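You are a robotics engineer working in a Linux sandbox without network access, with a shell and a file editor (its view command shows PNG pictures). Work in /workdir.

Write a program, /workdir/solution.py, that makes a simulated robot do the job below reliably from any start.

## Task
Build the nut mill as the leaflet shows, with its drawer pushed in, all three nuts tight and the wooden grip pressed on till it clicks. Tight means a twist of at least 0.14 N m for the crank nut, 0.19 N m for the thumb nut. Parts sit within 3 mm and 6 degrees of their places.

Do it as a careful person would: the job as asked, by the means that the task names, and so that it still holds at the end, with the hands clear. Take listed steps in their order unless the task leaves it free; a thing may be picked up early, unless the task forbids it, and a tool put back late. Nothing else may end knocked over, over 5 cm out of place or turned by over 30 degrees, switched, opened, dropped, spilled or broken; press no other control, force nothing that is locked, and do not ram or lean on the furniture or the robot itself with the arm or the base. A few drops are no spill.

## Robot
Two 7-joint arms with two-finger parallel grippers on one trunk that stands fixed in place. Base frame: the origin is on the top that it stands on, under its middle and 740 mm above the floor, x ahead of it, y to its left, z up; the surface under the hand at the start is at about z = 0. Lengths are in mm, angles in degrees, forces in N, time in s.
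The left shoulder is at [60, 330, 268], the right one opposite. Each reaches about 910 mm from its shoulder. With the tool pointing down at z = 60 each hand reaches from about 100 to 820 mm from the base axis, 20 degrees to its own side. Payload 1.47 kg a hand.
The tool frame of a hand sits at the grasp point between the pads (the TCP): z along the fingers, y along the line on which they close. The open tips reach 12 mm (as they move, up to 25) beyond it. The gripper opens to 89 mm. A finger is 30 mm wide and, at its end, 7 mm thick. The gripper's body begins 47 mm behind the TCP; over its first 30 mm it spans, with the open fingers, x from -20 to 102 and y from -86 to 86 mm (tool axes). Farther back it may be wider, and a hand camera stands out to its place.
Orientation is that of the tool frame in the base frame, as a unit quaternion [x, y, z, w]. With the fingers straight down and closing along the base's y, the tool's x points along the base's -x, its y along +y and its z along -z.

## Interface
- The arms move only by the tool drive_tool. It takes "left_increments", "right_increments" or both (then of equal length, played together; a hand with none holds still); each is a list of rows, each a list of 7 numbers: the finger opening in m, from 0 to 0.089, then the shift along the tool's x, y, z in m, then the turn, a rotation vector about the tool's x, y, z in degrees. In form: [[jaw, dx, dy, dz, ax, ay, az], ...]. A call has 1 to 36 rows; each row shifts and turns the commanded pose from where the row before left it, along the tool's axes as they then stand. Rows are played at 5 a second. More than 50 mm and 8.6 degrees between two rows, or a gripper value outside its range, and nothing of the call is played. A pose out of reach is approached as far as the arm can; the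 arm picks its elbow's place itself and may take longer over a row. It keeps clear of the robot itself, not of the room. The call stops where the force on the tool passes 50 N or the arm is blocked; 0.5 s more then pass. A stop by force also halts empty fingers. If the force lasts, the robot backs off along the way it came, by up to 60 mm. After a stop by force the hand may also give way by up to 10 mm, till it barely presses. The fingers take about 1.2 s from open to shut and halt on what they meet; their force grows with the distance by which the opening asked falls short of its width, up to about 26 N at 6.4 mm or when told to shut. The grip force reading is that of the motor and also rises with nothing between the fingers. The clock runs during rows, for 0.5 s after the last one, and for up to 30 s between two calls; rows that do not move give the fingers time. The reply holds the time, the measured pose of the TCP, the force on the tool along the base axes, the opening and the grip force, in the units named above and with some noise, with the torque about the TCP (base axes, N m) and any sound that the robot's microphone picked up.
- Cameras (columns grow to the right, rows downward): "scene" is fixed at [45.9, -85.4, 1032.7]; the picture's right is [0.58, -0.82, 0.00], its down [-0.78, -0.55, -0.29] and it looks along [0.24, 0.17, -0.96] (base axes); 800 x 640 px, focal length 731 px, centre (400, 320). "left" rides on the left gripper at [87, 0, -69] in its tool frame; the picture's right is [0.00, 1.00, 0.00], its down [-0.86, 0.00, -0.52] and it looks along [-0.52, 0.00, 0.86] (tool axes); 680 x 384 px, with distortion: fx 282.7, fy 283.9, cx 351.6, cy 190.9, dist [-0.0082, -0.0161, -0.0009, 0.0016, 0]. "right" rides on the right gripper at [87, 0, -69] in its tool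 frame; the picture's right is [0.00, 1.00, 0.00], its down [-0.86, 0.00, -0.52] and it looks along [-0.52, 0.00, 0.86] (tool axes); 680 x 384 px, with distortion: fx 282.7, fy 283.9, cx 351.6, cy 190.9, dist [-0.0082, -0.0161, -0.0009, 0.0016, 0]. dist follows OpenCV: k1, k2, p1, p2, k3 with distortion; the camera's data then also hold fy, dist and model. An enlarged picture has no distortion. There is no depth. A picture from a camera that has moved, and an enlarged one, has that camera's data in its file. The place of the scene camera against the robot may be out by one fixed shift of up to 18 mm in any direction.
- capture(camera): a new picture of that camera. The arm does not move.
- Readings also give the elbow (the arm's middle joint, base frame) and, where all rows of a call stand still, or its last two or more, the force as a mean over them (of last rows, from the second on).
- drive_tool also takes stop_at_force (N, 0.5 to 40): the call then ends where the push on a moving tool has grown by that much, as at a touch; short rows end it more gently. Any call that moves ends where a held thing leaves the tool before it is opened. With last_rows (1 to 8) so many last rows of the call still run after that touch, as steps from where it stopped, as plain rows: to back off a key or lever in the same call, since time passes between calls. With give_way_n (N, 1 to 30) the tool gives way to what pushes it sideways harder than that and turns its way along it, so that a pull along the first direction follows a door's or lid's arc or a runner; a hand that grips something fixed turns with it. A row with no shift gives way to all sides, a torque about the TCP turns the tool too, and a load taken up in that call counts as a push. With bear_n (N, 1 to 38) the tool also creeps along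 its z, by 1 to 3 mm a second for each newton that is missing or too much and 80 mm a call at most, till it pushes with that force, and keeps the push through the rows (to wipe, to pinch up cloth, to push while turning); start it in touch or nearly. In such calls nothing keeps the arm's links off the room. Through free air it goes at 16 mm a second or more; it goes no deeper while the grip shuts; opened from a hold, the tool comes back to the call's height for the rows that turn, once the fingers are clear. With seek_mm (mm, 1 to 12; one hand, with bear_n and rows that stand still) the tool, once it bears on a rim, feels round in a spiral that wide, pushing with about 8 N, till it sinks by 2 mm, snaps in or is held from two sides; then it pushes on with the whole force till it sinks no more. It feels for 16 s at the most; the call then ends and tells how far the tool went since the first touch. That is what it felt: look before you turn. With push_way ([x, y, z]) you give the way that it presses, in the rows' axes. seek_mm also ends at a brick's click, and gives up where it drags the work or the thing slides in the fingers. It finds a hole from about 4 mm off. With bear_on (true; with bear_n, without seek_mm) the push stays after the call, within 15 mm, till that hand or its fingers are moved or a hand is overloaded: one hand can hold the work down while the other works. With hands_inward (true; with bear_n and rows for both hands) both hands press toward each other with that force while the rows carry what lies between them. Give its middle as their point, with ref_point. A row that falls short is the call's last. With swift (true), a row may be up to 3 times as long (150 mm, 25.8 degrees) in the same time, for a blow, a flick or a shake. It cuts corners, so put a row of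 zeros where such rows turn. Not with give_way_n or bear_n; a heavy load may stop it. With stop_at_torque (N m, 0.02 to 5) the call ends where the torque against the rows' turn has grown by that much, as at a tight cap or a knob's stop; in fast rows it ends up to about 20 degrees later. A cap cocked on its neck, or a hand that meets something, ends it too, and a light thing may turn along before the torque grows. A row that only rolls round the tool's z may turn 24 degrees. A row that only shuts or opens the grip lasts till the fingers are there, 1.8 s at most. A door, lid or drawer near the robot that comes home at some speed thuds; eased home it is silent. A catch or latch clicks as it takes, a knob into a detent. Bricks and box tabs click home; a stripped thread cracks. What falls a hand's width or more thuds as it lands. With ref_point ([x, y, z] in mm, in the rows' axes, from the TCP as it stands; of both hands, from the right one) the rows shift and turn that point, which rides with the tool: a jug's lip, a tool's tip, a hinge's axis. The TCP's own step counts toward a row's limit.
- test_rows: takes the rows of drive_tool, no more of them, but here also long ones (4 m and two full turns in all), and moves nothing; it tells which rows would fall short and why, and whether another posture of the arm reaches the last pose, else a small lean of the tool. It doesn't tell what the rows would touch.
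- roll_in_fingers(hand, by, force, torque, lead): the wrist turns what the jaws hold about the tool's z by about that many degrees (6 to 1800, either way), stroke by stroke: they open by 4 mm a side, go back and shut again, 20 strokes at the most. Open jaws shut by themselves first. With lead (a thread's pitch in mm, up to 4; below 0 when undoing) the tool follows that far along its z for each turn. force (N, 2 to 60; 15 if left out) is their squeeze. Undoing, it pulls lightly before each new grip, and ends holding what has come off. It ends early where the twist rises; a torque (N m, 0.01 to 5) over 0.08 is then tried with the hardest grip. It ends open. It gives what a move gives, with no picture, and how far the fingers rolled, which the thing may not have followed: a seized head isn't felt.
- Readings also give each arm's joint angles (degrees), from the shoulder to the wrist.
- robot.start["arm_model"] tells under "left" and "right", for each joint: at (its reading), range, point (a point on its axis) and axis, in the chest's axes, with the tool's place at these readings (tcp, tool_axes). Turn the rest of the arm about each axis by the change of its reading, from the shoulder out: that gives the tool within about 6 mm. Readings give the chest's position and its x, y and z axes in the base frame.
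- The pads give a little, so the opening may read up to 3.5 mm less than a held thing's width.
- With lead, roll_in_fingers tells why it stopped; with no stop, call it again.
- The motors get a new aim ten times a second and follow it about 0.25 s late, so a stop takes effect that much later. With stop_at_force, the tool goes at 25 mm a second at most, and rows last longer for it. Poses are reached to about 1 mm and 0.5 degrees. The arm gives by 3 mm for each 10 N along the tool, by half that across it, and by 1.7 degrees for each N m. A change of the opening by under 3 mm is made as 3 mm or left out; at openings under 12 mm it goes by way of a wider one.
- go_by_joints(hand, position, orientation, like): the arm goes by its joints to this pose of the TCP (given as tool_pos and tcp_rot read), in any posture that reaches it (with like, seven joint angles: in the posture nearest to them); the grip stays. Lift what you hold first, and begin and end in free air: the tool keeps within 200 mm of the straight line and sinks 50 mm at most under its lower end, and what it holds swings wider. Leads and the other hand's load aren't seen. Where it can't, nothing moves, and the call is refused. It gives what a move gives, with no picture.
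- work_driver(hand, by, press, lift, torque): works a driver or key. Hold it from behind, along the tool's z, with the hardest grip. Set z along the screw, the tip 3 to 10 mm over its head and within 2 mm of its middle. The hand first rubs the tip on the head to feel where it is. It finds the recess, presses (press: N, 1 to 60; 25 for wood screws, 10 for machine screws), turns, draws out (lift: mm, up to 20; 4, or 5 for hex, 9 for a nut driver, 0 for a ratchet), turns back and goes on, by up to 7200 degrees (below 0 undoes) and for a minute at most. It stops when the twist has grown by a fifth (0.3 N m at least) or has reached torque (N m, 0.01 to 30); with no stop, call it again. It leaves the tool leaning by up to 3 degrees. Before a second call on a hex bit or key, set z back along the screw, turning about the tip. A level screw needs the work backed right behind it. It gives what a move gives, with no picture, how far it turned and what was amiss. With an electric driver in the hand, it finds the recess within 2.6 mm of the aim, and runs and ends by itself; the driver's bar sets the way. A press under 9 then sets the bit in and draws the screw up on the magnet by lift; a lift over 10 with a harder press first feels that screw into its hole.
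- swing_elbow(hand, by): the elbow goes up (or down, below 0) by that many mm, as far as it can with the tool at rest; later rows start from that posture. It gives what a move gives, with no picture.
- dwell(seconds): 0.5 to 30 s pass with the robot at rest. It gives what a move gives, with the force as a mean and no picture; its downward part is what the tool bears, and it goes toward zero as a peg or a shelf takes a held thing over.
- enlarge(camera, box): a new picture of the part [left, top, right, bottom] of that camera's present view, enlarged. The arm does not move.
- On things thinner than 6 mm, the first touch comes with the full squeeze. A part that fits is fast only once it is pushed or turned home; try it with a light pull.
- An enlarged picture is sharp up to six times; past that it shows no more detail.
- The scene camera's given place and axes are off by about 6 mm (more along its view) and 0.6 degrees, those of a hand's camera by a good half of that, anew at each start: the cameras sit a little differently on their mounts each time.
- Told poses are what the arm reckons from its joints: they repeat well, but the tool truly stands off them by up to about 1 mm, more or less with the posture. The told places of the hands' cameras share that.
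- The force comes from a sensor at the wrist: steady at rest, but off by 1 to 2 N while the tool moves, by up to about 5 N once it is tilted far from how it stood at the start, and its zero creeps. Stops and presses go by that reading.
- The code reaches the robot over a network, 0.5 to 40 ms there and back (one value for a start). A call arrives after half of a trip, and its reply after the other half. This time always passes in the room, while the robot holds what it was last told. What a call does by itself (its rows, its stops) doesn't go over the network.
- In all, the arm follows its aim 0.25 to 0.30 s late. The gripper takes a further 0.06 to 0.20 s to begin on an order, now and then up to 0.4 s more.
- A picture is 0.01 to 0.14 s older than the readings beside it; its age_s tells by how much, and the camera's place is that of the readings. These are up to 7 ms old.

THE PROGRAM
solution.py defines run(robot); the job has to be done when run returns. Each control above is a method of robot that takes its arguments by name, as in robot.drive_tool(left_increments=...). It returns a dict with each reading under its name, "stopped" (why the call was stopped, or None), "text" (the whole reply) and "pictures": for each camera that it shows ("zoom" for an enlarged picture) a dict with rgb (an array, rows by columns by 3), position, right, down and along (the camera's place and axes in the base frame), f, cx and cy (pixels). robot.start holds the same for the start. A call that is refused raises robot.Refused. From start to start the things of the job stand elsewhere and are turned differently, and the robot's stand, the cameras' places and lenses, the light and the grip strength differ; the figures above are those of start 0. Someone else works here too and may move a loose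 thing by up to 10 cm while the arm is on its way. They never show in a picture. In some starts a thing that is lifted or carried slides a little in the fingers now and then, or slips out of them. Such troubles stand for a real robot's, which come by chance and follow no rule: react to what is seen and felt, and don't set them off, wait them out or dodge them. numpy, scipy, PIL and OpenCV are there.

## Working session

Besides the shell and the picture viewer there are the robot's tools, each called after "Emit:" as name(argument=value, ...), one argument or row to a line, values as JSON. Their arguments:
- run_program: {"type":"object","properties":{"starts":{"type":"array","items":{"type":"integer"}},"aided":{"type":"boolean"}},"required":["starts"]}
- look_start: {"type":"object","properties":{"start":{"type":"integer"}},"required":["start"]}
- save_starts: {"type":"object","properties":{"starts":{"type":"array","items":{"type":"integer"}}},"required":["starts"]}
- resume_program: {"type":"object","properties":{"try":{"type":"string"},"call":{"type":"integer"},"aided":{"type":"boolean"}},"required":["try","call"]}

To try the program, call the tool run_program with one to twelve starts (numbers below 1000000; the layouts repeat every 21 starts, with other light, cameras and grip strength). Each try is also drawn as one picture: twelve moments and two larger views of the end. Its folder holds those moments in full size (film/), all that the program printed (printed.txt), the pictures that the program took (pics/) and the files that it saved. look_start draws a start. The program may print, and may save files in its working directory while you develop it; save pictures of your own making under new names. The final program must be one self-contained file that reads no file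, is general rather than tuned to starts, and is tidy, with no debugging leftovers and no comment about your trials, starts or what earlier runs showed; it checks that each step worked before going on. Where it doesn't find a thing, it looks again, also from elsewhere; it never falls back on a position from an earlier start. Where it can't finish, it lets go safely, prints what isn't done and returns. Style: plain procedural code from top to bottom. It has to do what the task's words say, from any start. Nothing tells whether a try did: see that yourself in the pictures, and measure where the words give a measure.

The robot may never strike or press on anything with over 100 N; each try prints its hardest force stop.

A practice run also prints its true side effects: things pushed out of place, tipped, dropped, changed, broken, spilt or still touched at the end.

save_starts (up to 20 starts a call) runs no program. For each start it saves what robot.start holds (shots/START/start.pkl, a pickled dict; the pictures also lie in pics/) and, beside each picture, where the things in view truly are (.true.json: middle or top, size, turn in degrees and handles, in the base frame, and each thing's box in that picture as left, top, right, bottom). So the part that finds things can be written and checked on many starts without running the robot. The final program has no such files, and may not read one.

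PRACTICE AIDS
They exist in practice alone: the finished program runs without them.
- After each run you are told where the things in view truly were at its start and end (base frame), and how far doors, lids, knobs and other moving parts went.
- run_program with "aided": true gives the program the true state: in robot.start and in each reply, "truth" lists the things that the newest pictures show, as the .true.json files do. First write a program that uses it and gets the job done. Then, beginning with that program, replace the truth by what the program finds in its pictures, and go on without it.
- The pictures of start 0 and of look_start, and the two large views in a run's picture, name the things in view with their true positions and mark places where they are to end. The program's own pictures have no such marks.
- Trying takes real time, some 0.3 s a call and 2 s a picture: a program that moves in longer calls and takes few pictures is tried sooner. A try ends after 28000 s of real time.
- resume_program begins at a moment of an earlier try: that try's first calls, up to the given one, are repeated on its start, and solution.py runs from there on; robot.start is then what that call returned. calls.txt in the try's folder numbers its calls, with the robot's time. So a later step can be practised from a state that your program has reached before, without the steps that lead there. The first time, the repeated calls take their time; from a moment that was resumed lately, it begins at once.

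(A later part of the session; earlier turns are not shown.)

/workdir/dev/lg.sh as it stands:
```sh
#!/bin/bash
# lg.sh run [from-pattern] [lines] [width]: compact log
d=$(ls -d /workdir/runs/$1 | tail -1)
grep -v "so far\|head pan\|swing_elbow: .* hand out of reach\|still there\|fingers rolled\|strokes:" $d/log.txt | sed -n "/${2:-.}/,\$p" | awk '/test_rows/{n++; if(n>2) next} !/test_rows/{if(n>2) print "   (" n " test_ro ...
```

```bash
cd /workdir; for s in 2 3 16; do echo == $s; dev/lg.sh "034_start$s" . 200 150 | grep -v "found\|slid?\|held\|leaflet"; done
```

```text
== 2
STEP survey 0 MB 92
 no route right [400. -560. 300.] y-25.0 t150.0
 no route right [340. -520. 300.] y-25.0 t180.0
 no route right [320. -560. 300.] y-40.0 t180.0
 front 1 4.125469
 lens [1.3 -36.7 -112.1] [0 -37.9 -104.7] body [389.9 448.8 0 ] y-77.8 t0.0 table [-55. -720. 750. 910.]
STEP fit_drawer 86 MB 269
 plan [] to [389.9 448.8 0 ] y-77.8 t0.0 blockers ['grip']
 measure grip [253.3 366.4 9.4] y73.9 t82.0 moved [-0.2 0.9 0 ] -0.5 score ['0.63']
#103 gripped grip t110 [260.5 391. 32.7] h74 F [-0.2, -0.2, 0.2] op 25.5
 no route left [195.5 120.5 58.7] y1.1 t113.1
#116 set down grip short 0.2 t132 [172.4 621. 28.9] h30 F [-0.6, -0.1, -1.4] op 25.5
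 plan [] to [389.9 448.8 0 ] y-77.8 t0.0 blockers []
 measure drawer [242.2 535.3 0 ] y-179.0 t0.0 moved [-0.2 -0.5 0 ] 0 score ['0.42', '0.27']
#133 gripped drawer t154 [241.7 553.7 36.2] h91 F [-0.3, -0.5, 0.4] op 54.9
 peek [-120.2 29.8 -99.8]
 measure body [389.9 449.1 0 ] y-77.6 t0.0 moved [0 0.2 0 ] 0.2 score ['0.58']
#150 drawer short 0.6 t177 [313.6 432.6 48.8] h-168 F [-0.3, -0.6, -0.3] op 54.9
#162 pushed [-0.1 -89.3 45.4] y-90.2 t179.6 t197 [302.7 430. 45.4] h-168 F [-1.2, -0.7, 0.0] op 0.0
 measure body [388.5 448.9 0 ] y-77.7 t0.0 moved [-1.4 -0.2 0 ] -0.1 score ['0.57']
 measure drawer [369.8 444.8 10. ] y-77.7 t0.0 moved [0.3 0 0 ] 0 score ['0.51']
 drawer at [0 -19.2 10. ] y0 t0.0
CHECKPOINT step1 call 167
STEP ring 167 MB 269
 measure ring [193.3 783.3 0 ] y0 t0.0 moved [-0.7 0 0 ] 0.0 score ['0.68']
#182 gripped ring t221 [193. 783.2 33.8] h45 F [-0.3, -0.3, 0.3] op 47.6
 peek [1. -30.9 -45.4]
 measure body [389.7 448.8 0 ] y-77.8 t0.0 moved [1.2 -0.1 0 ] -0.1 score ['0.61']
#198 down ring short 0.1 t239 [389.4 449.1 97.7] h57 F [-0.3, -0.4, 0.1] op 47.6
 seated ring [0 0 -1.] tilt 0.0 0.72 0.96
CHECKPOINT step2 call 201
STEP shaft 201 MB 269
 measure shaft [486.1 213.1 11. ] y-88.2 t0.0 moved [0.5 -0.1 0 ] 2.5 score ['0.62']
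#211 gripped shaft t256 [485.7 213.2 107.9] h47 F [-1.1, -0.1, 0.1] op 9.6
 peek [0.6 0.1 -12.2]
 measure body [389.8 448.8 0 ] y-77.9 t0.0 moved [0.1 0 0 ] -0.1 score ['0.57']
#226 down shaft short 0.2 t272 [390.1 449.4 154. ] h27 F [-1.7, -0.5, 3.5] op 9.6
 seated shaft [0.2 -0.4 -1.3] tilt 0.0 0.60 1.00
CHECKPOINT step3 call 229
STEP hopper 229 MB 269
 measure hopper [345.8 685.4 0 ] y0 t0.0 moved [-0.9 0.3 0 ] 0.0 score ['0.79']
#240 gripped hopper t288 [347.1 686.8 57.7] h45 F [-0.4, -0.8, -0.5] op 83.7
 peek [6.9 -0.3 -10.2]
 aim ring [389.9 449. 63.9] y12.1 t0.0 moved [0.1 0.2 0 ] 0.0 0.64
#256 down hopper short 0.2 t309 [391.9 451.3 127.5] h57 F [-1.5, -1.5, -1.1] op 83.7
 seated hopper [0.9 -0.5 -1.7] tilt 0.0 0.38 0.34
 seated hopper [0.1 -0.5 -1.3] tilt 0.0 0.45 1.00
CHECKPOINT step4 call 261
STEP spacer 1 261 MB 269
 measure spacer 1 [395.4 844.6 0 ] y0.0 t0.0 moved [-0.5 0 0 ] 0.0 score ['0.56']
#281 gripped spacer 1 t342 [395.4 844.2 70.8] h-90 F [-0.6, -0.3, -0.2] op 19.5
MISHAP Traceback (most recent call last):
 File "/workdir/src/80_steps.py", line 451, in attempt
 step(work, *arguments)
 ~~~~^^^^^^^^^^^^^^^^^^
 File "/workdir/src/80_steps.py", line 260, in fit_part
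 seats = [put_on(work, name)]
 ~~~~~~^^^^^^^^^^^^
 File "/workdir/src/80_steps.py", line 221, in put_on
 if carry_over(work, hand, name, [shifted(seat @ hold, height * UP), shifted(seat @ hold, low)]):
 ~~~~~~~~~~^^^^^^^^^^^^^^^^^^^^^^^^^^^^^^^^^^^^^^^^^^^^^^^^^^^^^^^^^^^^^^^^^^^^^^^^^^^^^^^^^^
 File "/workdir/src/80_steps.py", line 177, in carry_over
 if not any(travel(work, hand, pose, way) for pose in peek_poses(work, hand, name, way[0])[:2]):
 ~~~^^^^^^^^^^^^^^^^^^^^^^^^^^^^^^^^^^^^^^^^^^^^^^^^^^^^^^^^^^^^^^^^^^^^^^^^^^^^^^^^^^^^
 File "/workdir/src/80_steps.py", line 177, in <genexpr>
 if not any(travel(work, hand, pose, way) for pose in peek_poses(work, hand, name, way[0])[:2]):
 ~~~~~~^^^^^^^^^^^^^^^^^^^^^^^
 File "/workdir/src/45_routes.py", line 237, in travel
 route = find_route(work, hand, goal, best_posture(work, hand, onward[-1])[0] if len(onward) else None)
 File "/workdir/src/45_routes.py", line 225, in find_route
 for way in detours(work, hand, start, goal) if ends[1][1] > -3 else ():
 ^^^^^^^^^^^^^^^^^^^^^^^^^^^^^^^^^^^^^^^^^^^^^^^^^^^^^^^^^^^
 File "/workdir/src/45_routes.py", line 200, in detours
 yield raised(start, dice.uniform(start[2, 3] - 20, height)), [middle], raised(goal, dice.uniform(goal[2, 3] - 20, height))
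 ~~~~~~~~~~~~^^^^^^^^^^^^^^^^^^^^^^^^^
 File "numpy/random/_generator.pyx", line 1098, in numpy.random._generator.Generator.uniform
 File "numpy/random/_common.pyx", line 635, in numpy.random._common.cont
 File "numpy/random/_common.pyx", line 433, in numpy.random._common.check_constraint
ValueError: high - low < 0

CHECKPOINT mishap283 call 283
STEP make_safe 283 MB 269
Traceback (most recent call last):
 File "<string>", line 39, in attempt
 File "/workdir/src/80_steps.py", line 451, in attempt
 step(work, *arguments)
 ~~~~^^^^^^^^^^^^^^^^^^
 File "/workdir/src/80_steps.py", line 444, in make_safe
 has_slid(work, hand, name)
 ~~~~~~~~^^^^^^^^^^^^^^^^^^
 File "/workdir/src/50_looking.py", line 146, in has_slid
 views = [look(work, hand, corners(form, rough, 12))]
 ~~~~^^^^^^^^^^^^^^^^^^^^^^^^^^^^^^^^^^^^^^
 File "<string>", line 30, in look
 File "/workdir/src/50_looking.py", line 37, in look
 return enlarged(work, hand, (*corner, *corner + share * size))
 File "/workdir/src/50_looking.py", line 22, in enlarged
 picture = call(work, 'enlarge', camera=hand, box=[int(value) for value in box])['pictures']['zoom']
 ~~~~^^^^^^^^^^^^^^^^^^^^^^^^^^^^^^^^^^^^^^^^^^^^^^^^^^^^^^^^^^^^^^^^^
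 File "<string>", line 16, in call
SystemExit: real time cap

CHECKPOINT crash call 284
== 3
STEP survey 0 MB 91
 no route left [400. 560. 300.] y25.0 t150.0
 no route left [340. 520. 300.] y25.0 t180.0
 no route left [320. 560. 300.] y40.0 t180.0
MISHAP Traceback (most recent call last):
 File "/workdir/src/80_steps.py", line 451, in attempt
 step(work, *arguments)
 ~~~~^^^^^^^^^^^^^^^^^^
 File "/workdir/src/58_survey.py", line 108, in survey
 set_up(work, views)
 ~~~~~~^^^^^^^^^^^^^
 File "/workdir/src/58_survey.py", line 92, in set_up
 calibrate(work, builder, ['body', 'board'], views + fly_round(work, builder))
 ~~~~~~~~~^^^^^^^^^^^^^^^
 File "/workdir/src/58_survey.py", line 66, in fly_round
 views = [look_from(work, hand, 'body', out + roll, place) for roll, place in zip((-140, -70, 0, 70, 140), places)]
 ~~~~~~~~~^^^^^^^^^^^^^^^^^^^^^^^^^^^^^^^^^^^^^^^
 File "/workdir/src/58_survey.py", line 59, in look_from
 return look(work, hand, box) if go_to_see(work, hand, box, heading, place) else None
 ~~~~~~~~~^^^^^^^^^^^^^^^^^^^^^^^^^^^^^^^^^
 File "/workdir/src/58_survey.py", line 54, in go_to_see
 return any(awkwardness(work, hand, pose, work['jaw'][hand], cloud) < 5 and travel(work, hand, pose) for pose in poses)
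 File "/workdir/src/58_survey.py", line 54, in <genexpr>
 return any(awkwardness(work, hand, pose, work['jaw'][hand], cloud) < 5 and travel(work, hand, pose) for pose in poses)
 ~~~~~~^^^^^^^^^^^^^^^^^^
 File "/workdir/src/45_routes.py", line 237, in travel
 route = find_route(work, hand, goal, best_posture(work, hand, onward[-1])[0] if len(onward) else None)
 File "/workdir/src/45_routes.py", line 225, in find_route
 for way in detours(work, hand, start, goal) if ends[1][1] > -3 else ():
 ^^^^^^^^^^^^^^^^^^^^^^^^^^^^^^^^^^^^^^^^^^^^^^^^^^^^^^^^^^^
 File "/workdir/src/45_routes.py", line 200, in detours
 yield raised(start, dice.uniform(start[2, 3] - 20, height)), [middle], raised(goal, dice.uniform(goal[2, 3] - 20, height))
 ~~~~~~~~~~~~^^^^^^^^^^^^^^^^^^^^^^^^^^
 File "numpy/random/_generator.pyx", line 1098, in numpy.random._generator.Generator.uniform
 File "numpy/random/_common.pyx", line 635, in numpy.random._common.cont
 File "numpy/random/_common.pyx", line 433, in numpy.random._common.check_constraint
ValueError: high - low < 0

CHECKPOINT mishap88 call 88
STEP make_safe 88 MB 298
STEP survey 88 MB 298
 no route left [320. 560. 300.] y40.0 t180.0
 no route left [363.2 563.4 300. ] y23.0 t158.8
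 no route left [351.3 562.3 300. ] y29.6 t175.2
 no route left [320. 560. 300.] y40.0 t180.0
MISHAP Traceback (most recent call last):
 File "/workdir/src/80_steps.py", line 451, in attempt
 step(work, *arguments)
 ~~~~^^^^^^^^^^^^^^^^^^
 File "/workdir/src/58_survey.py", line 108, in survey
 set_up(work, views)
 ~~~~~~^^^^^^^^^^^^^
 File "/workdir/src/58_survey.py", line 92, in set_up
 calibrate(work, builder, ['body', 'board'], views + fly_round(work, builder))
 ~~~~~~~~~^^^^^^^^^^^^^^^
 File "/workdir/src/58_survey.py", line 66, in fly_round
 views = [look_from(work, hand, 'body', out + roll, place) for roll, place in zip((-140, -70, 0, 70, 140), places)]
 ~~~~~~~~~^^^^^^^^^^^^^^^^^^^^^^^^^^^^^^^^^^^^^^^
 File "/workdir/src/58_survey.py", line 59, in look_from
 return look(work, hand, box) if go_to_see(work, hand, box, heading, place) else None
 ~~~~~~~~~^^^^^^^^^^^^^^^^^^^^^^^^^^^^^^^^^
 File "/workdir/src/58_survey.py", line 54, in go_to_see
 return any(awkwardness(work, hand, pose, work['jaw'][hand], cloud) < 5 and travel(work, hand, pose) for pose in poses)
 File "/workdir/src/58_survey.py", line 54, in <genexpr>
 return any(awkwardness(work, hand, pose, work['jaw'][hand], cloud) < 5 and travel(work, hand, pose) for pose in poses)
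 ~~~~~~^^^^^^^^^^^^^^^^^^
 File "/workdir/src/45_routes.py", line 237, in travel
 route = find_route(work, hand, goal, best_posture(work, hand, onward[-1])[0] if len(onward) else None)
 File "/workdir/src/45_routes.py", line 225, in find_route
 for way in detours(work, hand, start, goal) if ends[1][1] > -3 else ():
 ^^^^^^^^^^^^^^^^^^^^^^^^^^^^^^^^^^^^^^^^^^^^^^^^^^^^^^^^^^^
 File "/workdir/src/45_routes.py", line 200, in detours
 yield raised(start, dice.uniform(start[2, 3] - 20, height)), [middle], raised(goal, dice.uniform(goal[2, 3] - 20, height))
 ~~~~~~~~~~~~^^^^^^^^^^^^^^^^^^^^^^^^^^
 File "numpy/random/_generator.pyx", line 1098, in numpy.random._generator.Generator.uniform
 File "numpy/random/_common.pyx", line 635, in numpy.random._common.cont
 File "numpy/random/_common.pyx", line 433, in numpy.random._common.check_constraint
ValueError: high - low < 0

CHECKPOINT mishap166 call 166
STEP make_safe 166 MB 298
STEP survey 166 MB 298
 no route left [320. 560. 300.] y40.0 t180.0
 no route left [401.3 571.2 300. ] y43.1 t151.2
 no route left [371.4 533.6 300. ] y41.5 t180.0
 no route left [320. 560. 300.] y40.0 t180.0
MISHAP Traceback (most recent call last):
 File "/workdir/src/80_steps.py", line 451, in attempt
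 step(work, *arguments)
 ~~~~^^^^^^^^^^^^^^^^^^
 File "/workdir/src/58_survey.py", line 108, in survey
 set_up(work, views)
 ~~~~~~^^^^^^^^^^^^^
 File "/workdir/src/58_survey.py", line 92, in set_up
 calibrate(work, builder, ['body', 'board'], views + fly_round(work, builder))
 ~~~~~~~~~^^^^^^^^^^^^^^^
 File "/workdir/src/58_survey.py", line 66, in fly_round
 views = [look_from(work, hand, 'body', out + roll, place) for roll, place in zip((-140, -70, 0, 70, 140), places)]
 ~~~~~~~~~^^^^^^^^^^^^^^^^^^^^^^^^^^^^^^^^^^^^^^^
 File "/workdir/src/58_survey.py", line 59, in look_from
 return look(work, hand, box) if go_to_see(work, hand, box, heading, place) else None
 ~~~~~~~~~^^^^^^^^^^^^^^^^^^^^^^^^^^^^^^^^^
 File "/workdir/src/58_survey.py", line 54, in go_to_see
 return any(awkwardness(work, hand, pose, work['jaw'][hand], cloud) < 5 and travel(work, hand, pose) for pose in poses)
 File "/workdir/src/58_survey.py", line 54, in <genexpr>
 return any(awkwardness(work, hand, pose, work['jaw'][hand], cloud) < 5 and travel(work, hand, pose) for pose in poses)
 ~~~~~~^^^^^^^^^^^^^^^^^^
 File "/workdir/src/45_routes.py", line 237, in travel
 route = find_route(work, hand, goal, best_posture(work, hand, onward[-1])[0] if len(onward) else None)
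 File "/workdir/src/45_routes.py", line 225, in find_route
 for way in detours(work, hand, start, goal) if ends[1][1] > -3 else ():
 ^^^^^^^^^^^^^^^^^^^^^^^^^^^^^^^^^^^^^^^^^^^^^^^^^^^^^^^^^^^
 File "/workdir/src/45_routes.py", line 200, in detours
 yield raised(start, dice.uniform(start[2, 3] - 20, height)), [middle], raised(goal, dice.uniform(goal[2, 3] - 20, height))
 ~~~~~~~~~~~~^^^^^^^^^^^^^^^^^^^^^^^^^^
 File "numpy/random/_generator.pyx", line 1098, in numpy.random._generator.Generator.uniform
 File "numpy/random/_common.pyx", line 635, in numpy.random._common.cont
 File "numpy/random/_common.pyx", line 433, in numpy.random._common.check_constraint
ValueError: high - low < 0

CHECKPOINT mishap244 call 244
STEP make_safe 244 MB 298
STEP survey 244 MB 298
 no route left [320. 560. 300.] y40.0 t180.0
 no route left [383.9 589. 300. ] y36.1 t155.6
 no route left [366.4 538.9 300. ] y34.1 t173.6
 no route left [320. 560. 300.] y40.0 t180.0
MISHAP Traceback (most recent call last):
 File "/workdir/src/80_steps.py", line 451, in attempt
 step(work, *arguments)
 ~~~~^^^^^^^^^^^^^^^^^^
 File "/workdir/src/58_survey.py", line 108, in survey
 set_up(work, views)
 ~~~~~~^^^^^^^^^^^^^
 File "/workdir/src/58_survey.py", line 92, in set_up
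 calibrate(work, builder, ['body', 'board'], views + fly_round(work, builder))
 ~~~~~~~~~^^^^^^^^^^^^^^^
 File "/workdir/src/58_survey.py", line 66, in fly_round
 views = [look_from(work, hand, 'body', out + roll, place) for roll, place in zip((-140, -70, 0, 70, 140), places)]
 ~~~~~~~~~^^^^^^^^^^^^^^^^^^^^^^^^^^^^^^^^^^^^^^^
 File "/workdir/src/58_survey.py", line 59, in look_from
 return look(work, hand, box) if go_to_see(work, hand, box, heading, place) else None
 ~~~~~~~~~^^^^^^^^^^^^^^^^^^^^^^^^^^^^^^^^^
 File "/workdir/src/58_survey.py", line 54, in go_to_see
 return any(awkwardness(work, hand, pose, work['jaw'][hand], cloud) < 5 and travel(work, hand, pose) for pose in poses)
 File "/workdir/src/58_survey.py", line 54, in <genexpr>
 return any(awkwardness(work, hand, pose, work['jaw'][hand], cloud) < 5 and travel(work, hand, pose) for pose in poses)
 ~~~~~~^^^^^^^^^^^^^^^^^^
 File "/workdir/src/45_routes.py", line 237, in travel
 route = find_route(work, hand, goal, best_posture(work, hand, onward[-1])[0] if len(onward) else None)
 File "/workdir/src/45_routes.py", line 225, in find_route
 for way in detours(work, hand, start, goal) if ends[1][1] > -3 else ():
 ^^^^^^^^^^^^^^^^^^^^^^^^^^^^^^^^^^^^^^^^^^^^^^^^^^^^^^^^^^^
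 File "/workdir/src/45_routes.py", line 200, in detours
 yield raised(start, dice.uniform(start[2, 3] - 20, height)), [middle], raised(goal, dice.uniform(goal[2, 3] - 20, height))
 ~~~~~~~~~~~~^^^^^^^^^^^^^^^^^^^^^^^^^^
 File "numpy/random/_generator.pyx", line 1098, in numpy.random._generator.Generator.uniform
 File "numpy/random/_common.pyx", line 635, in numpy.random._common.cont
 File "numpy/random/_common.pyx", line 433, in numpy.random._common.check_constraint
ValueError: high - low < 0

CHECKPOINT mishap322 call 322
STEP make_safe 322 MB 298
STEP survey 322 MB 298
 no route left [320. 560. 300.] y40.0 t180.0
 no route left [399.3 581.1 300. ] y23.8 t155.7
 no route left [355.4 552.5 300. ] y9.5 t179.2
 no route left [320. 560. 300.] y40.0 t180.0
MISHAP Traceback (most recent call last):
 File "/workdir/src/80_steps.py", line 451, in attempt
 step(work, *arguments)
 ~~~~^^^^^^^^^^^^^^^^^^
 File "/workdir/src/58_survey.py", line 108, in survey
 set_up(work, views)
 ~~~~~~^^^^^^^^^^^^^
 File "/workdir/src/58_survey.py", line 92, in set_up
 calibrate(work, builder, ['body', 'board'], views + fly_round(work, builder))
 ~~~~~~~~~^^^^^^^^^^^^^^^
 File "/workdir/src/58_survey.py", line 66, in fly_round
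 views = [look_from(work, hand, 'body', out + roll, place) for roll, place in zip((-140, -70, 0, 70, 140), places)]
 ~~~~~~~~~^^^^^^^^^^^^^^^^^^^^^^^^^^^^^^^^^^^^^^^
 File "/workdir/src/58_survey.py", line 59, in look_from
 return look(work, hand, box) if go_to_see(work, hand, box, heading, place) else None
 ~~~~~~~~~^^^^^^^^^^^^^^^^^^^^^^^^^^^^^^^^^
 File "/workdir/src/58_survey.py", line 54, in go_to_see
 return any(awkwardness(work, hand, pose, work['jaw'][hand], cloud) < 5 and travel(work, hand, pose) for pose in poses)
 File "/workdir/src/58_survey.py", line 54, in <genexpr>
 return any(awkwardness(work, hand, pose, work['jaw'][hand], cloud) < 5 and travel(work, hand, pose) for pose in poses)
== 16
STEP survey 0 MB 92
 front 1 1.1683937
 lens [0.7 -39.8 -104.6] [-2.2 -38.3 -103.3] body [411.6 318.6 0 ] y113.1 t0.0 table [-60. -915. 750. 715.]
STEP fit_drawer 101 MB 284
 plan [8, 0, 8] to [409.4 254.9 0 ] y155.8 t0.0 blockers []
 measure body [411.2 318.8 0 ] y113.0 t0.0 moved [-0.4 0.2 0 ] -0.1 score ['0.63']
#109 dragged 2.3 t112 [351.9 350.1 105.3] h-57 F [2.5, 8.3, -0.4] op 7.6
 measure body [388.7 306.7 0 ] y130.1 t0.0 moved [-3.7 0 0 ] -3.2 score ['0.64']
 plan [] to [388.7 306.7 0 ] y130.1 t0.0 blockers []
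 refused left [206.1 397.4 82.7] y0.3 t180.0 [-105.6 -41.5 57.4 165.5 -133.7 -50.5 90.6] for [206.1 397.4 82.7] y0.3 t180.0
 refused left [206.1 397.4 82.7] y-179.7 t180.0 [56.1 -41.5 -57.4 165.5 133.7 -50.5 40.6] for [206.1 397.4 82.7] y-179.7 t180.0
 measure drawer [185.6 397.7 0 ] y90.4 t0.0 moved [-2. 0.4 0 ] 0.1 score ['0.45', '0.31']
#141 gripped drawer t154 [205. 397.7 39.2] h1 F [0.2, 0.1, -0.2] op 54.7
#151 set down drawer short -0.1 t164 [289.8 487. 39.1] h60 F [-0.4, -0.3, 0.4] op 54.7
 measure drawer [280.1 470.6 0 ] y149.9 t0.0 moved [0.1 0.6 0 ] -0.1 score ['0.45', '0.30']
#159 gripped drawer t173 [289.9 486.8 36. ] h60 F [0.5, 0.3, -0.1] op 54.7
 peek [-120.2 0.8 -100. ]
 measure body [389.5 306.2 0 ] y129.9 t0.0 moved [0.7 -0.5 0 ] -0.2 score ['0.61']
#176 drawer short 0.2 t195 [449.4 355.4 48. ] h40 F [0.5, 0.1, -1.1] op 54.7
#185 pushed [0.1 -87.3 47.4] y90.2 t180.0 t214 [456.4 362.3 47.4] h-140 F [1.1, 0.9, -0.5] op 0.0
 measure body [389.2 306.4 0 ] y130.3 t0.0 moved [-0.3 0.2 0 ] 0.4 score ['0.58']
 measure drawer [404.5 317.8 10. ] y130.3 t0.0 moved [0.5 -1.2 0 ] 0.0 score ['0.60']
 drawer at [-1.2 -19.1 10. ] y0.0 t0.0
CHECKPOINT step1 call 190
STEP ring 190 MB 284
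 measure ring [281. 155.5 0 ] y0.0 t0.0 moved [0.5 0.1 0 ] 0.0 score ['0.69']
#206 gripped ring t239 [281.3 155.3 34. ] h-45 F [0.1, -0.1, -0.5] op 47.5
 peek [0.3 -30.5 -45.6]
 measure body [388.7 306. 0 ] y129.9 t0.0 moved [-0.5 -0.4 0 ] -0.4 score ['0.57']
#221 down ring short 0.0 t252 [389.9 305.4 97.9] h-5 F [0.8, -0.9, 1.5] op 47.5
 seated ring [0.1 0 -0.5] tilt 0.0 0.73 0.81
CHECKPOINT step2 call 224
STEP shaft 224 MB 284
 measure shaft [477. 43. 11.] y-96.8 t0.0 moved [0.2 -0.2 0 ] 0.1 score ['0.52']
#240 gripped shaft t273 [477. 43. 107.7] h-37 F [0.4, 0.2, -0.5] op 9.9
 peek [-0.3 -0.4 -12. ]
 measure body [389. 306.2 0 ] y130.0 t0.0 moved [0.2 0.2 0 ] 0.1 score ['0.56']
#250 down shaft short 0.2 t285 [389. 305.9 153.9] h-5 F [0.3, 0.1, 2.3] op 9.9
 seated shaft [0 -0.1 -0.2] tilt 0.0 0.61 1.00
CHECKPOINT step3 call 253
STEP hopper 253 MB 284
 measure hopper [588.5 584.4 0 ] y0.0 t0.0 moved [-0.7 -1.1 0 ] 0.0 score ['0.80']
#267 gripped hopper t304 [589.8 585.2 58.2] h30 F [0.3, 0.1, 0.3] op 84.7
 peek [6.7 0.6 -9.7]
 aim ring [389. 306.6 63.9] y40.0 t0.0 moved [0.1 0.4 0 ] 0.0 0.66
#282 down hopper short 0.8 t323 [390.5 306.3 128.7] h-50 F [0.1, -0.3, 0.4] op 84.7
 seated hopper [0.7 0.7 1.8] tilt 0.0 0.43 0.85
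CHECKPOINT step4 call 285
STEP spacer 1 285 MB 284
 measure spacer 1 [459.9 562. 0 ] y0 t0.0 moved [-0.8 -0.3 0 ] 0.0 score ['0.76']
#303 gripped spacer 1 t345 [460. 562. 70.5] h30 F [0.1, 0.1, -0.3] op 20.1
Traceback (most recent call last):
 File "<string>", line 39, in attempt
 File "/workdir/src/80_steps.py", line 451, in attempt
 step(work, *arguments)
 ~~~~^^^^^^^^^^^^^^^^^^
 File "/workdir/src/80_steps.py", line 260, in fit_part
 seats = [put_on(work, name)]
 ~~~~~~^^^^^^^^^^^^
 File "/workdir/src/80_steps.py", line 221, in put_on
 if carry_over(work, hand, name, [shifted(seat @ hold, height * UP), shifted(seat @ hold, low)]):
 ~~~~~~~~~~^^^^^^^^^^^^^^^^^^^^^^^^^^^^^^^^^^^^^^^^^^^^^^^^^^^^^^^^^^^^^^^^^^^^^^^^^^^^^^^^^^
 File "/workdir/src/80_steps.py", line 177, in carry_over
 if not any(travel(work, hand, pose, way) for pose in peek_poses(work, hand, name, way[0])[:2]):
 ~~~^^^^^^^^^^^^^^^^^^^^^^^^^^^^^^^^^^^^^^^^^^^^^^^^^^^^^^^^^^^^^^^^^^^^^^^^^^^^^^^^^^^^
 File "/workdir/src/80_steps.py", line 177, in <genexpr>
 if not any(travel(work, hand, pose, way) for pose in peek_poses(work, hand, name, way[0])[:2]):
 ~~~~~~^^^^^^^^^^^^^^^^^^^^^^^
 File "/workdir/src/45_routes.py", line 244, in travel
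 reply = call(work, 'go_by_joints', hand=hand, position=pose[:3, 3].tolist(), like=joints.tolist(),
 File "<string>", line 16, in call
SystemExit: real time cap

CHECKPOINT crash call 306
```

```bash
cd /workdir && wc -l src/* && cat dev/rig.py
```

```text
    11 src/00_head.py
    67 src/10_geometry.py
   142 src/20_shapes.py
   131 src/25_parts.py
   145 src/30_fitting.py
    57 src/35_colours.py
   102 src/40_hands.py
    61 src/43_things.py
   269 src/45_routes.py
   163 src/50_looking.py
   230 src/55_finding.py
   114 src/58_survey.py
   221 src/60_handling.py
   176 src/70_siting.py
   471 src/80_steps.py
  2360 total
"""Dev rig: loads src/*.py into one namespace, logs calls, keeps views, checkpoints."""
import os
for _v in ('OMP_NUM_THREADS','OPENBLAS_NUM_THREADS'): os.environ[_v]='1'
import resource, glob, pickle, time, sys, traceback
for _f in sorted(glob.glob('/workdir/src/[0-9]*.py')): exec(compile(open(_f).read(), _f, 'exec'))
cv2.setNumThreads(1)
np.set_printoptions(precision=1, suppress=True, linewidth=200)
LOG = None
def log(*a):
    global LOG
    if LOG is None: LOG = open('log.txt', 'a', buffering=1)
    print(*a, file=LOG)
_call, _look, _look_wide, _attempt = call, look, look_wide, attempt
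T0 = time.time(); CAP = 420
def call(work, control, **k):
    if time.time() - T0 > CAP: raise SystemExit('real time cap')
    r = _call(work, control, **k); work['calls'] = work.get('calls', 0) + 1
    if r.get('truth') and control == 'enlarge': work['truth'] = r['truth']
    if control == 'test_rows' and 'every row' not in r['text']: log('   test_rows:', r['text'][:200].replace('\n', ' '))
    for l in r['text'].split('\n'):
        if control not in ('test_rows', 'enlarge', 'capture') and not l.startswith(('left_', 'right_', 'chest', 'time', 'stops so far', 'head pan', 'hardest press', 'fingers rolled', 'strokes', 'left joints', 'right joints')) and l.strip() and ('changed by as much' not in l or k.get('stop_at_force', 0) > 10): log('   #%d %s:' % (work['calls'], control), l[:230])
    return r
def keep(work, v, tag=''):
    v['id'] = work['calls']; os.makedirs('views', exist_ok=True)
    jpg = cv2.imencode('.jpg', v['rgb'], [cv2.IMWRITE_JPEG_QUALITY, 96, cv2.IMWRITE_JPEG_SAMPLING_FACTOR, cv2.IMWRITE_JPEG_SAMPLING_FACTOR_444])[1]
    pickle.dump(dict(view=dict(v, rgb=jpg), things=work['things'], lens=work['lens'], readings={k: x for k, x in work['readings'].items() if k.endswith(('pos', 'rot', 'opening'))}), open('views/%04d%s.pkl' % (work['calls'], tag), 'wb'))
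    return v
def load_view(f):
    d = pickle.load(open(f, 'rb')); d['view']['rgb'] = cv2.imdecode(d['view']['rgb'], 1); return d
def look(work, hand, points): return keep(work, _look(work, hand, points))
def look_wide(work, hand): return keep(work, _look_wide(work, hand), 'w')
def truth_of(work, name):
    f, p = shape_of(name), pose_of(work, name); lo, hi = extent(f, p); m = (lo + hi) / 2
    c = [np.array(o['centre']) - m for o in work.get('truth', ()) if KINDS.get(o['name']) == kind_of(name)]
    h = work['things'][name].get('hand'); A = tool_pose(work, h)[:3, :3] if h else np.eye(3)
    return 'true %s' % (A.T @ min(c, key=np.linalg.norm)) if c else ''
def attempt(work, step, *a):
    log('STEP', getattr(step, '__name__', None) or step.keywords['name'], work.get('calls', 0), 'MB', resource.getrusage(0).ru_maxrss // 1024)
    try: return _attempt(work, step, *a)
    except BaseException:
        log(traceback.format_exc()); checkpoint(work, 'crash'); raise
def show(work, hand, tag=''):
    r = work['readings']; p = tool_pose(work, hand)
    log('#%d' % work.get('calls', 0), tag, 't%.0f' % r['time'], p[:3, 3], 'h%.0f' % bearing(p[:3, 0]), 'F', r[hand + '_wrist_force'], 'op', r[hand + '_opening'], 'cpu%.0f' % time.process_time())
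def P(p): return '%s y%.1f t%.1f' % (p[:3, 3], bearing(p[:3, 0]), angle_between(p[:3, 2], (0, 0, 1)))
def checkpoint(work, tag):
    os.makedirs('state', exist_ok=True)
    d = {k: v for k, v in work.items() if k != 'robot'}; d['readings'] = {k: v for k, v in work['readings'].items() if k != 'pictures'}
    pics = {h: dict(p, rgb=p['rgb'].shape) for h, p in work['robot'].start['pictures'].items()}
    pickle.dump((d, pics), open('state/%s.pkl' % tag, 'wb'))
    log('CHECKPOINT', tag, 'call', work.get('calls', 0))
class _R:
    class Refused(Exception): pass
def restore(robot, run, tag):
    work, pics = pickle.load(open('/workdir/runs/%s/state/%s.pkl' % (run, tag), 'rb'))
    pics = {h: dict(p, rgb=np.zeros(p['rgb'], 'u1')) for h, p in pics.items()}
    if robot is None:
        robot = _R(); robot.start = work['readings']; robot.test_rows = lambda **k: {'text': 'every row is in reach'}
    robot.start['pictures'] = pics
    return dict(work, robot=robot, readings=robot.start)
def draw(v, items, s=1.5, gain=1.5, others=()):
    im = cv2.resize(np.clip(v['rgb'][:, :, ::-1] * float(gain), 0, 255).astype('u1'), None, fx=s, fy=s, interpolation=cv2.INTER_CUBIC)
    for i, (form, pose) in enumerate(items):
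        for p in visible_edges(form, pose, v, [*others, *items[:i], *items[i + 1:]])[1]:
            cv2.circle(im, tuple(np.round(((p + .5) * s - .5) * 16).astype(int)), 16, [(0, 0, 255), (0, 255, 0), (255, 0, 255)][i % 3], -1, cv2.LINE_AA, 4)
    return im
KINDS = {'mill body': 'body', 'meal drawer': 'drawer', 'burr ring': 'ring', 'cone shaft': 'shaft', 'brass hopper': 'hopper', 'bridge bar': 'bar', 'nylon bush': 'bush', 'knurled collar': 'collar', 'crank arm': 'crank', 'long spacer': 'spacer', 'wooden grip': 'grip', 'crank nut': 'crank nut', 'thumb nut': 'thumb nut', 'parts board': 'board'}
```

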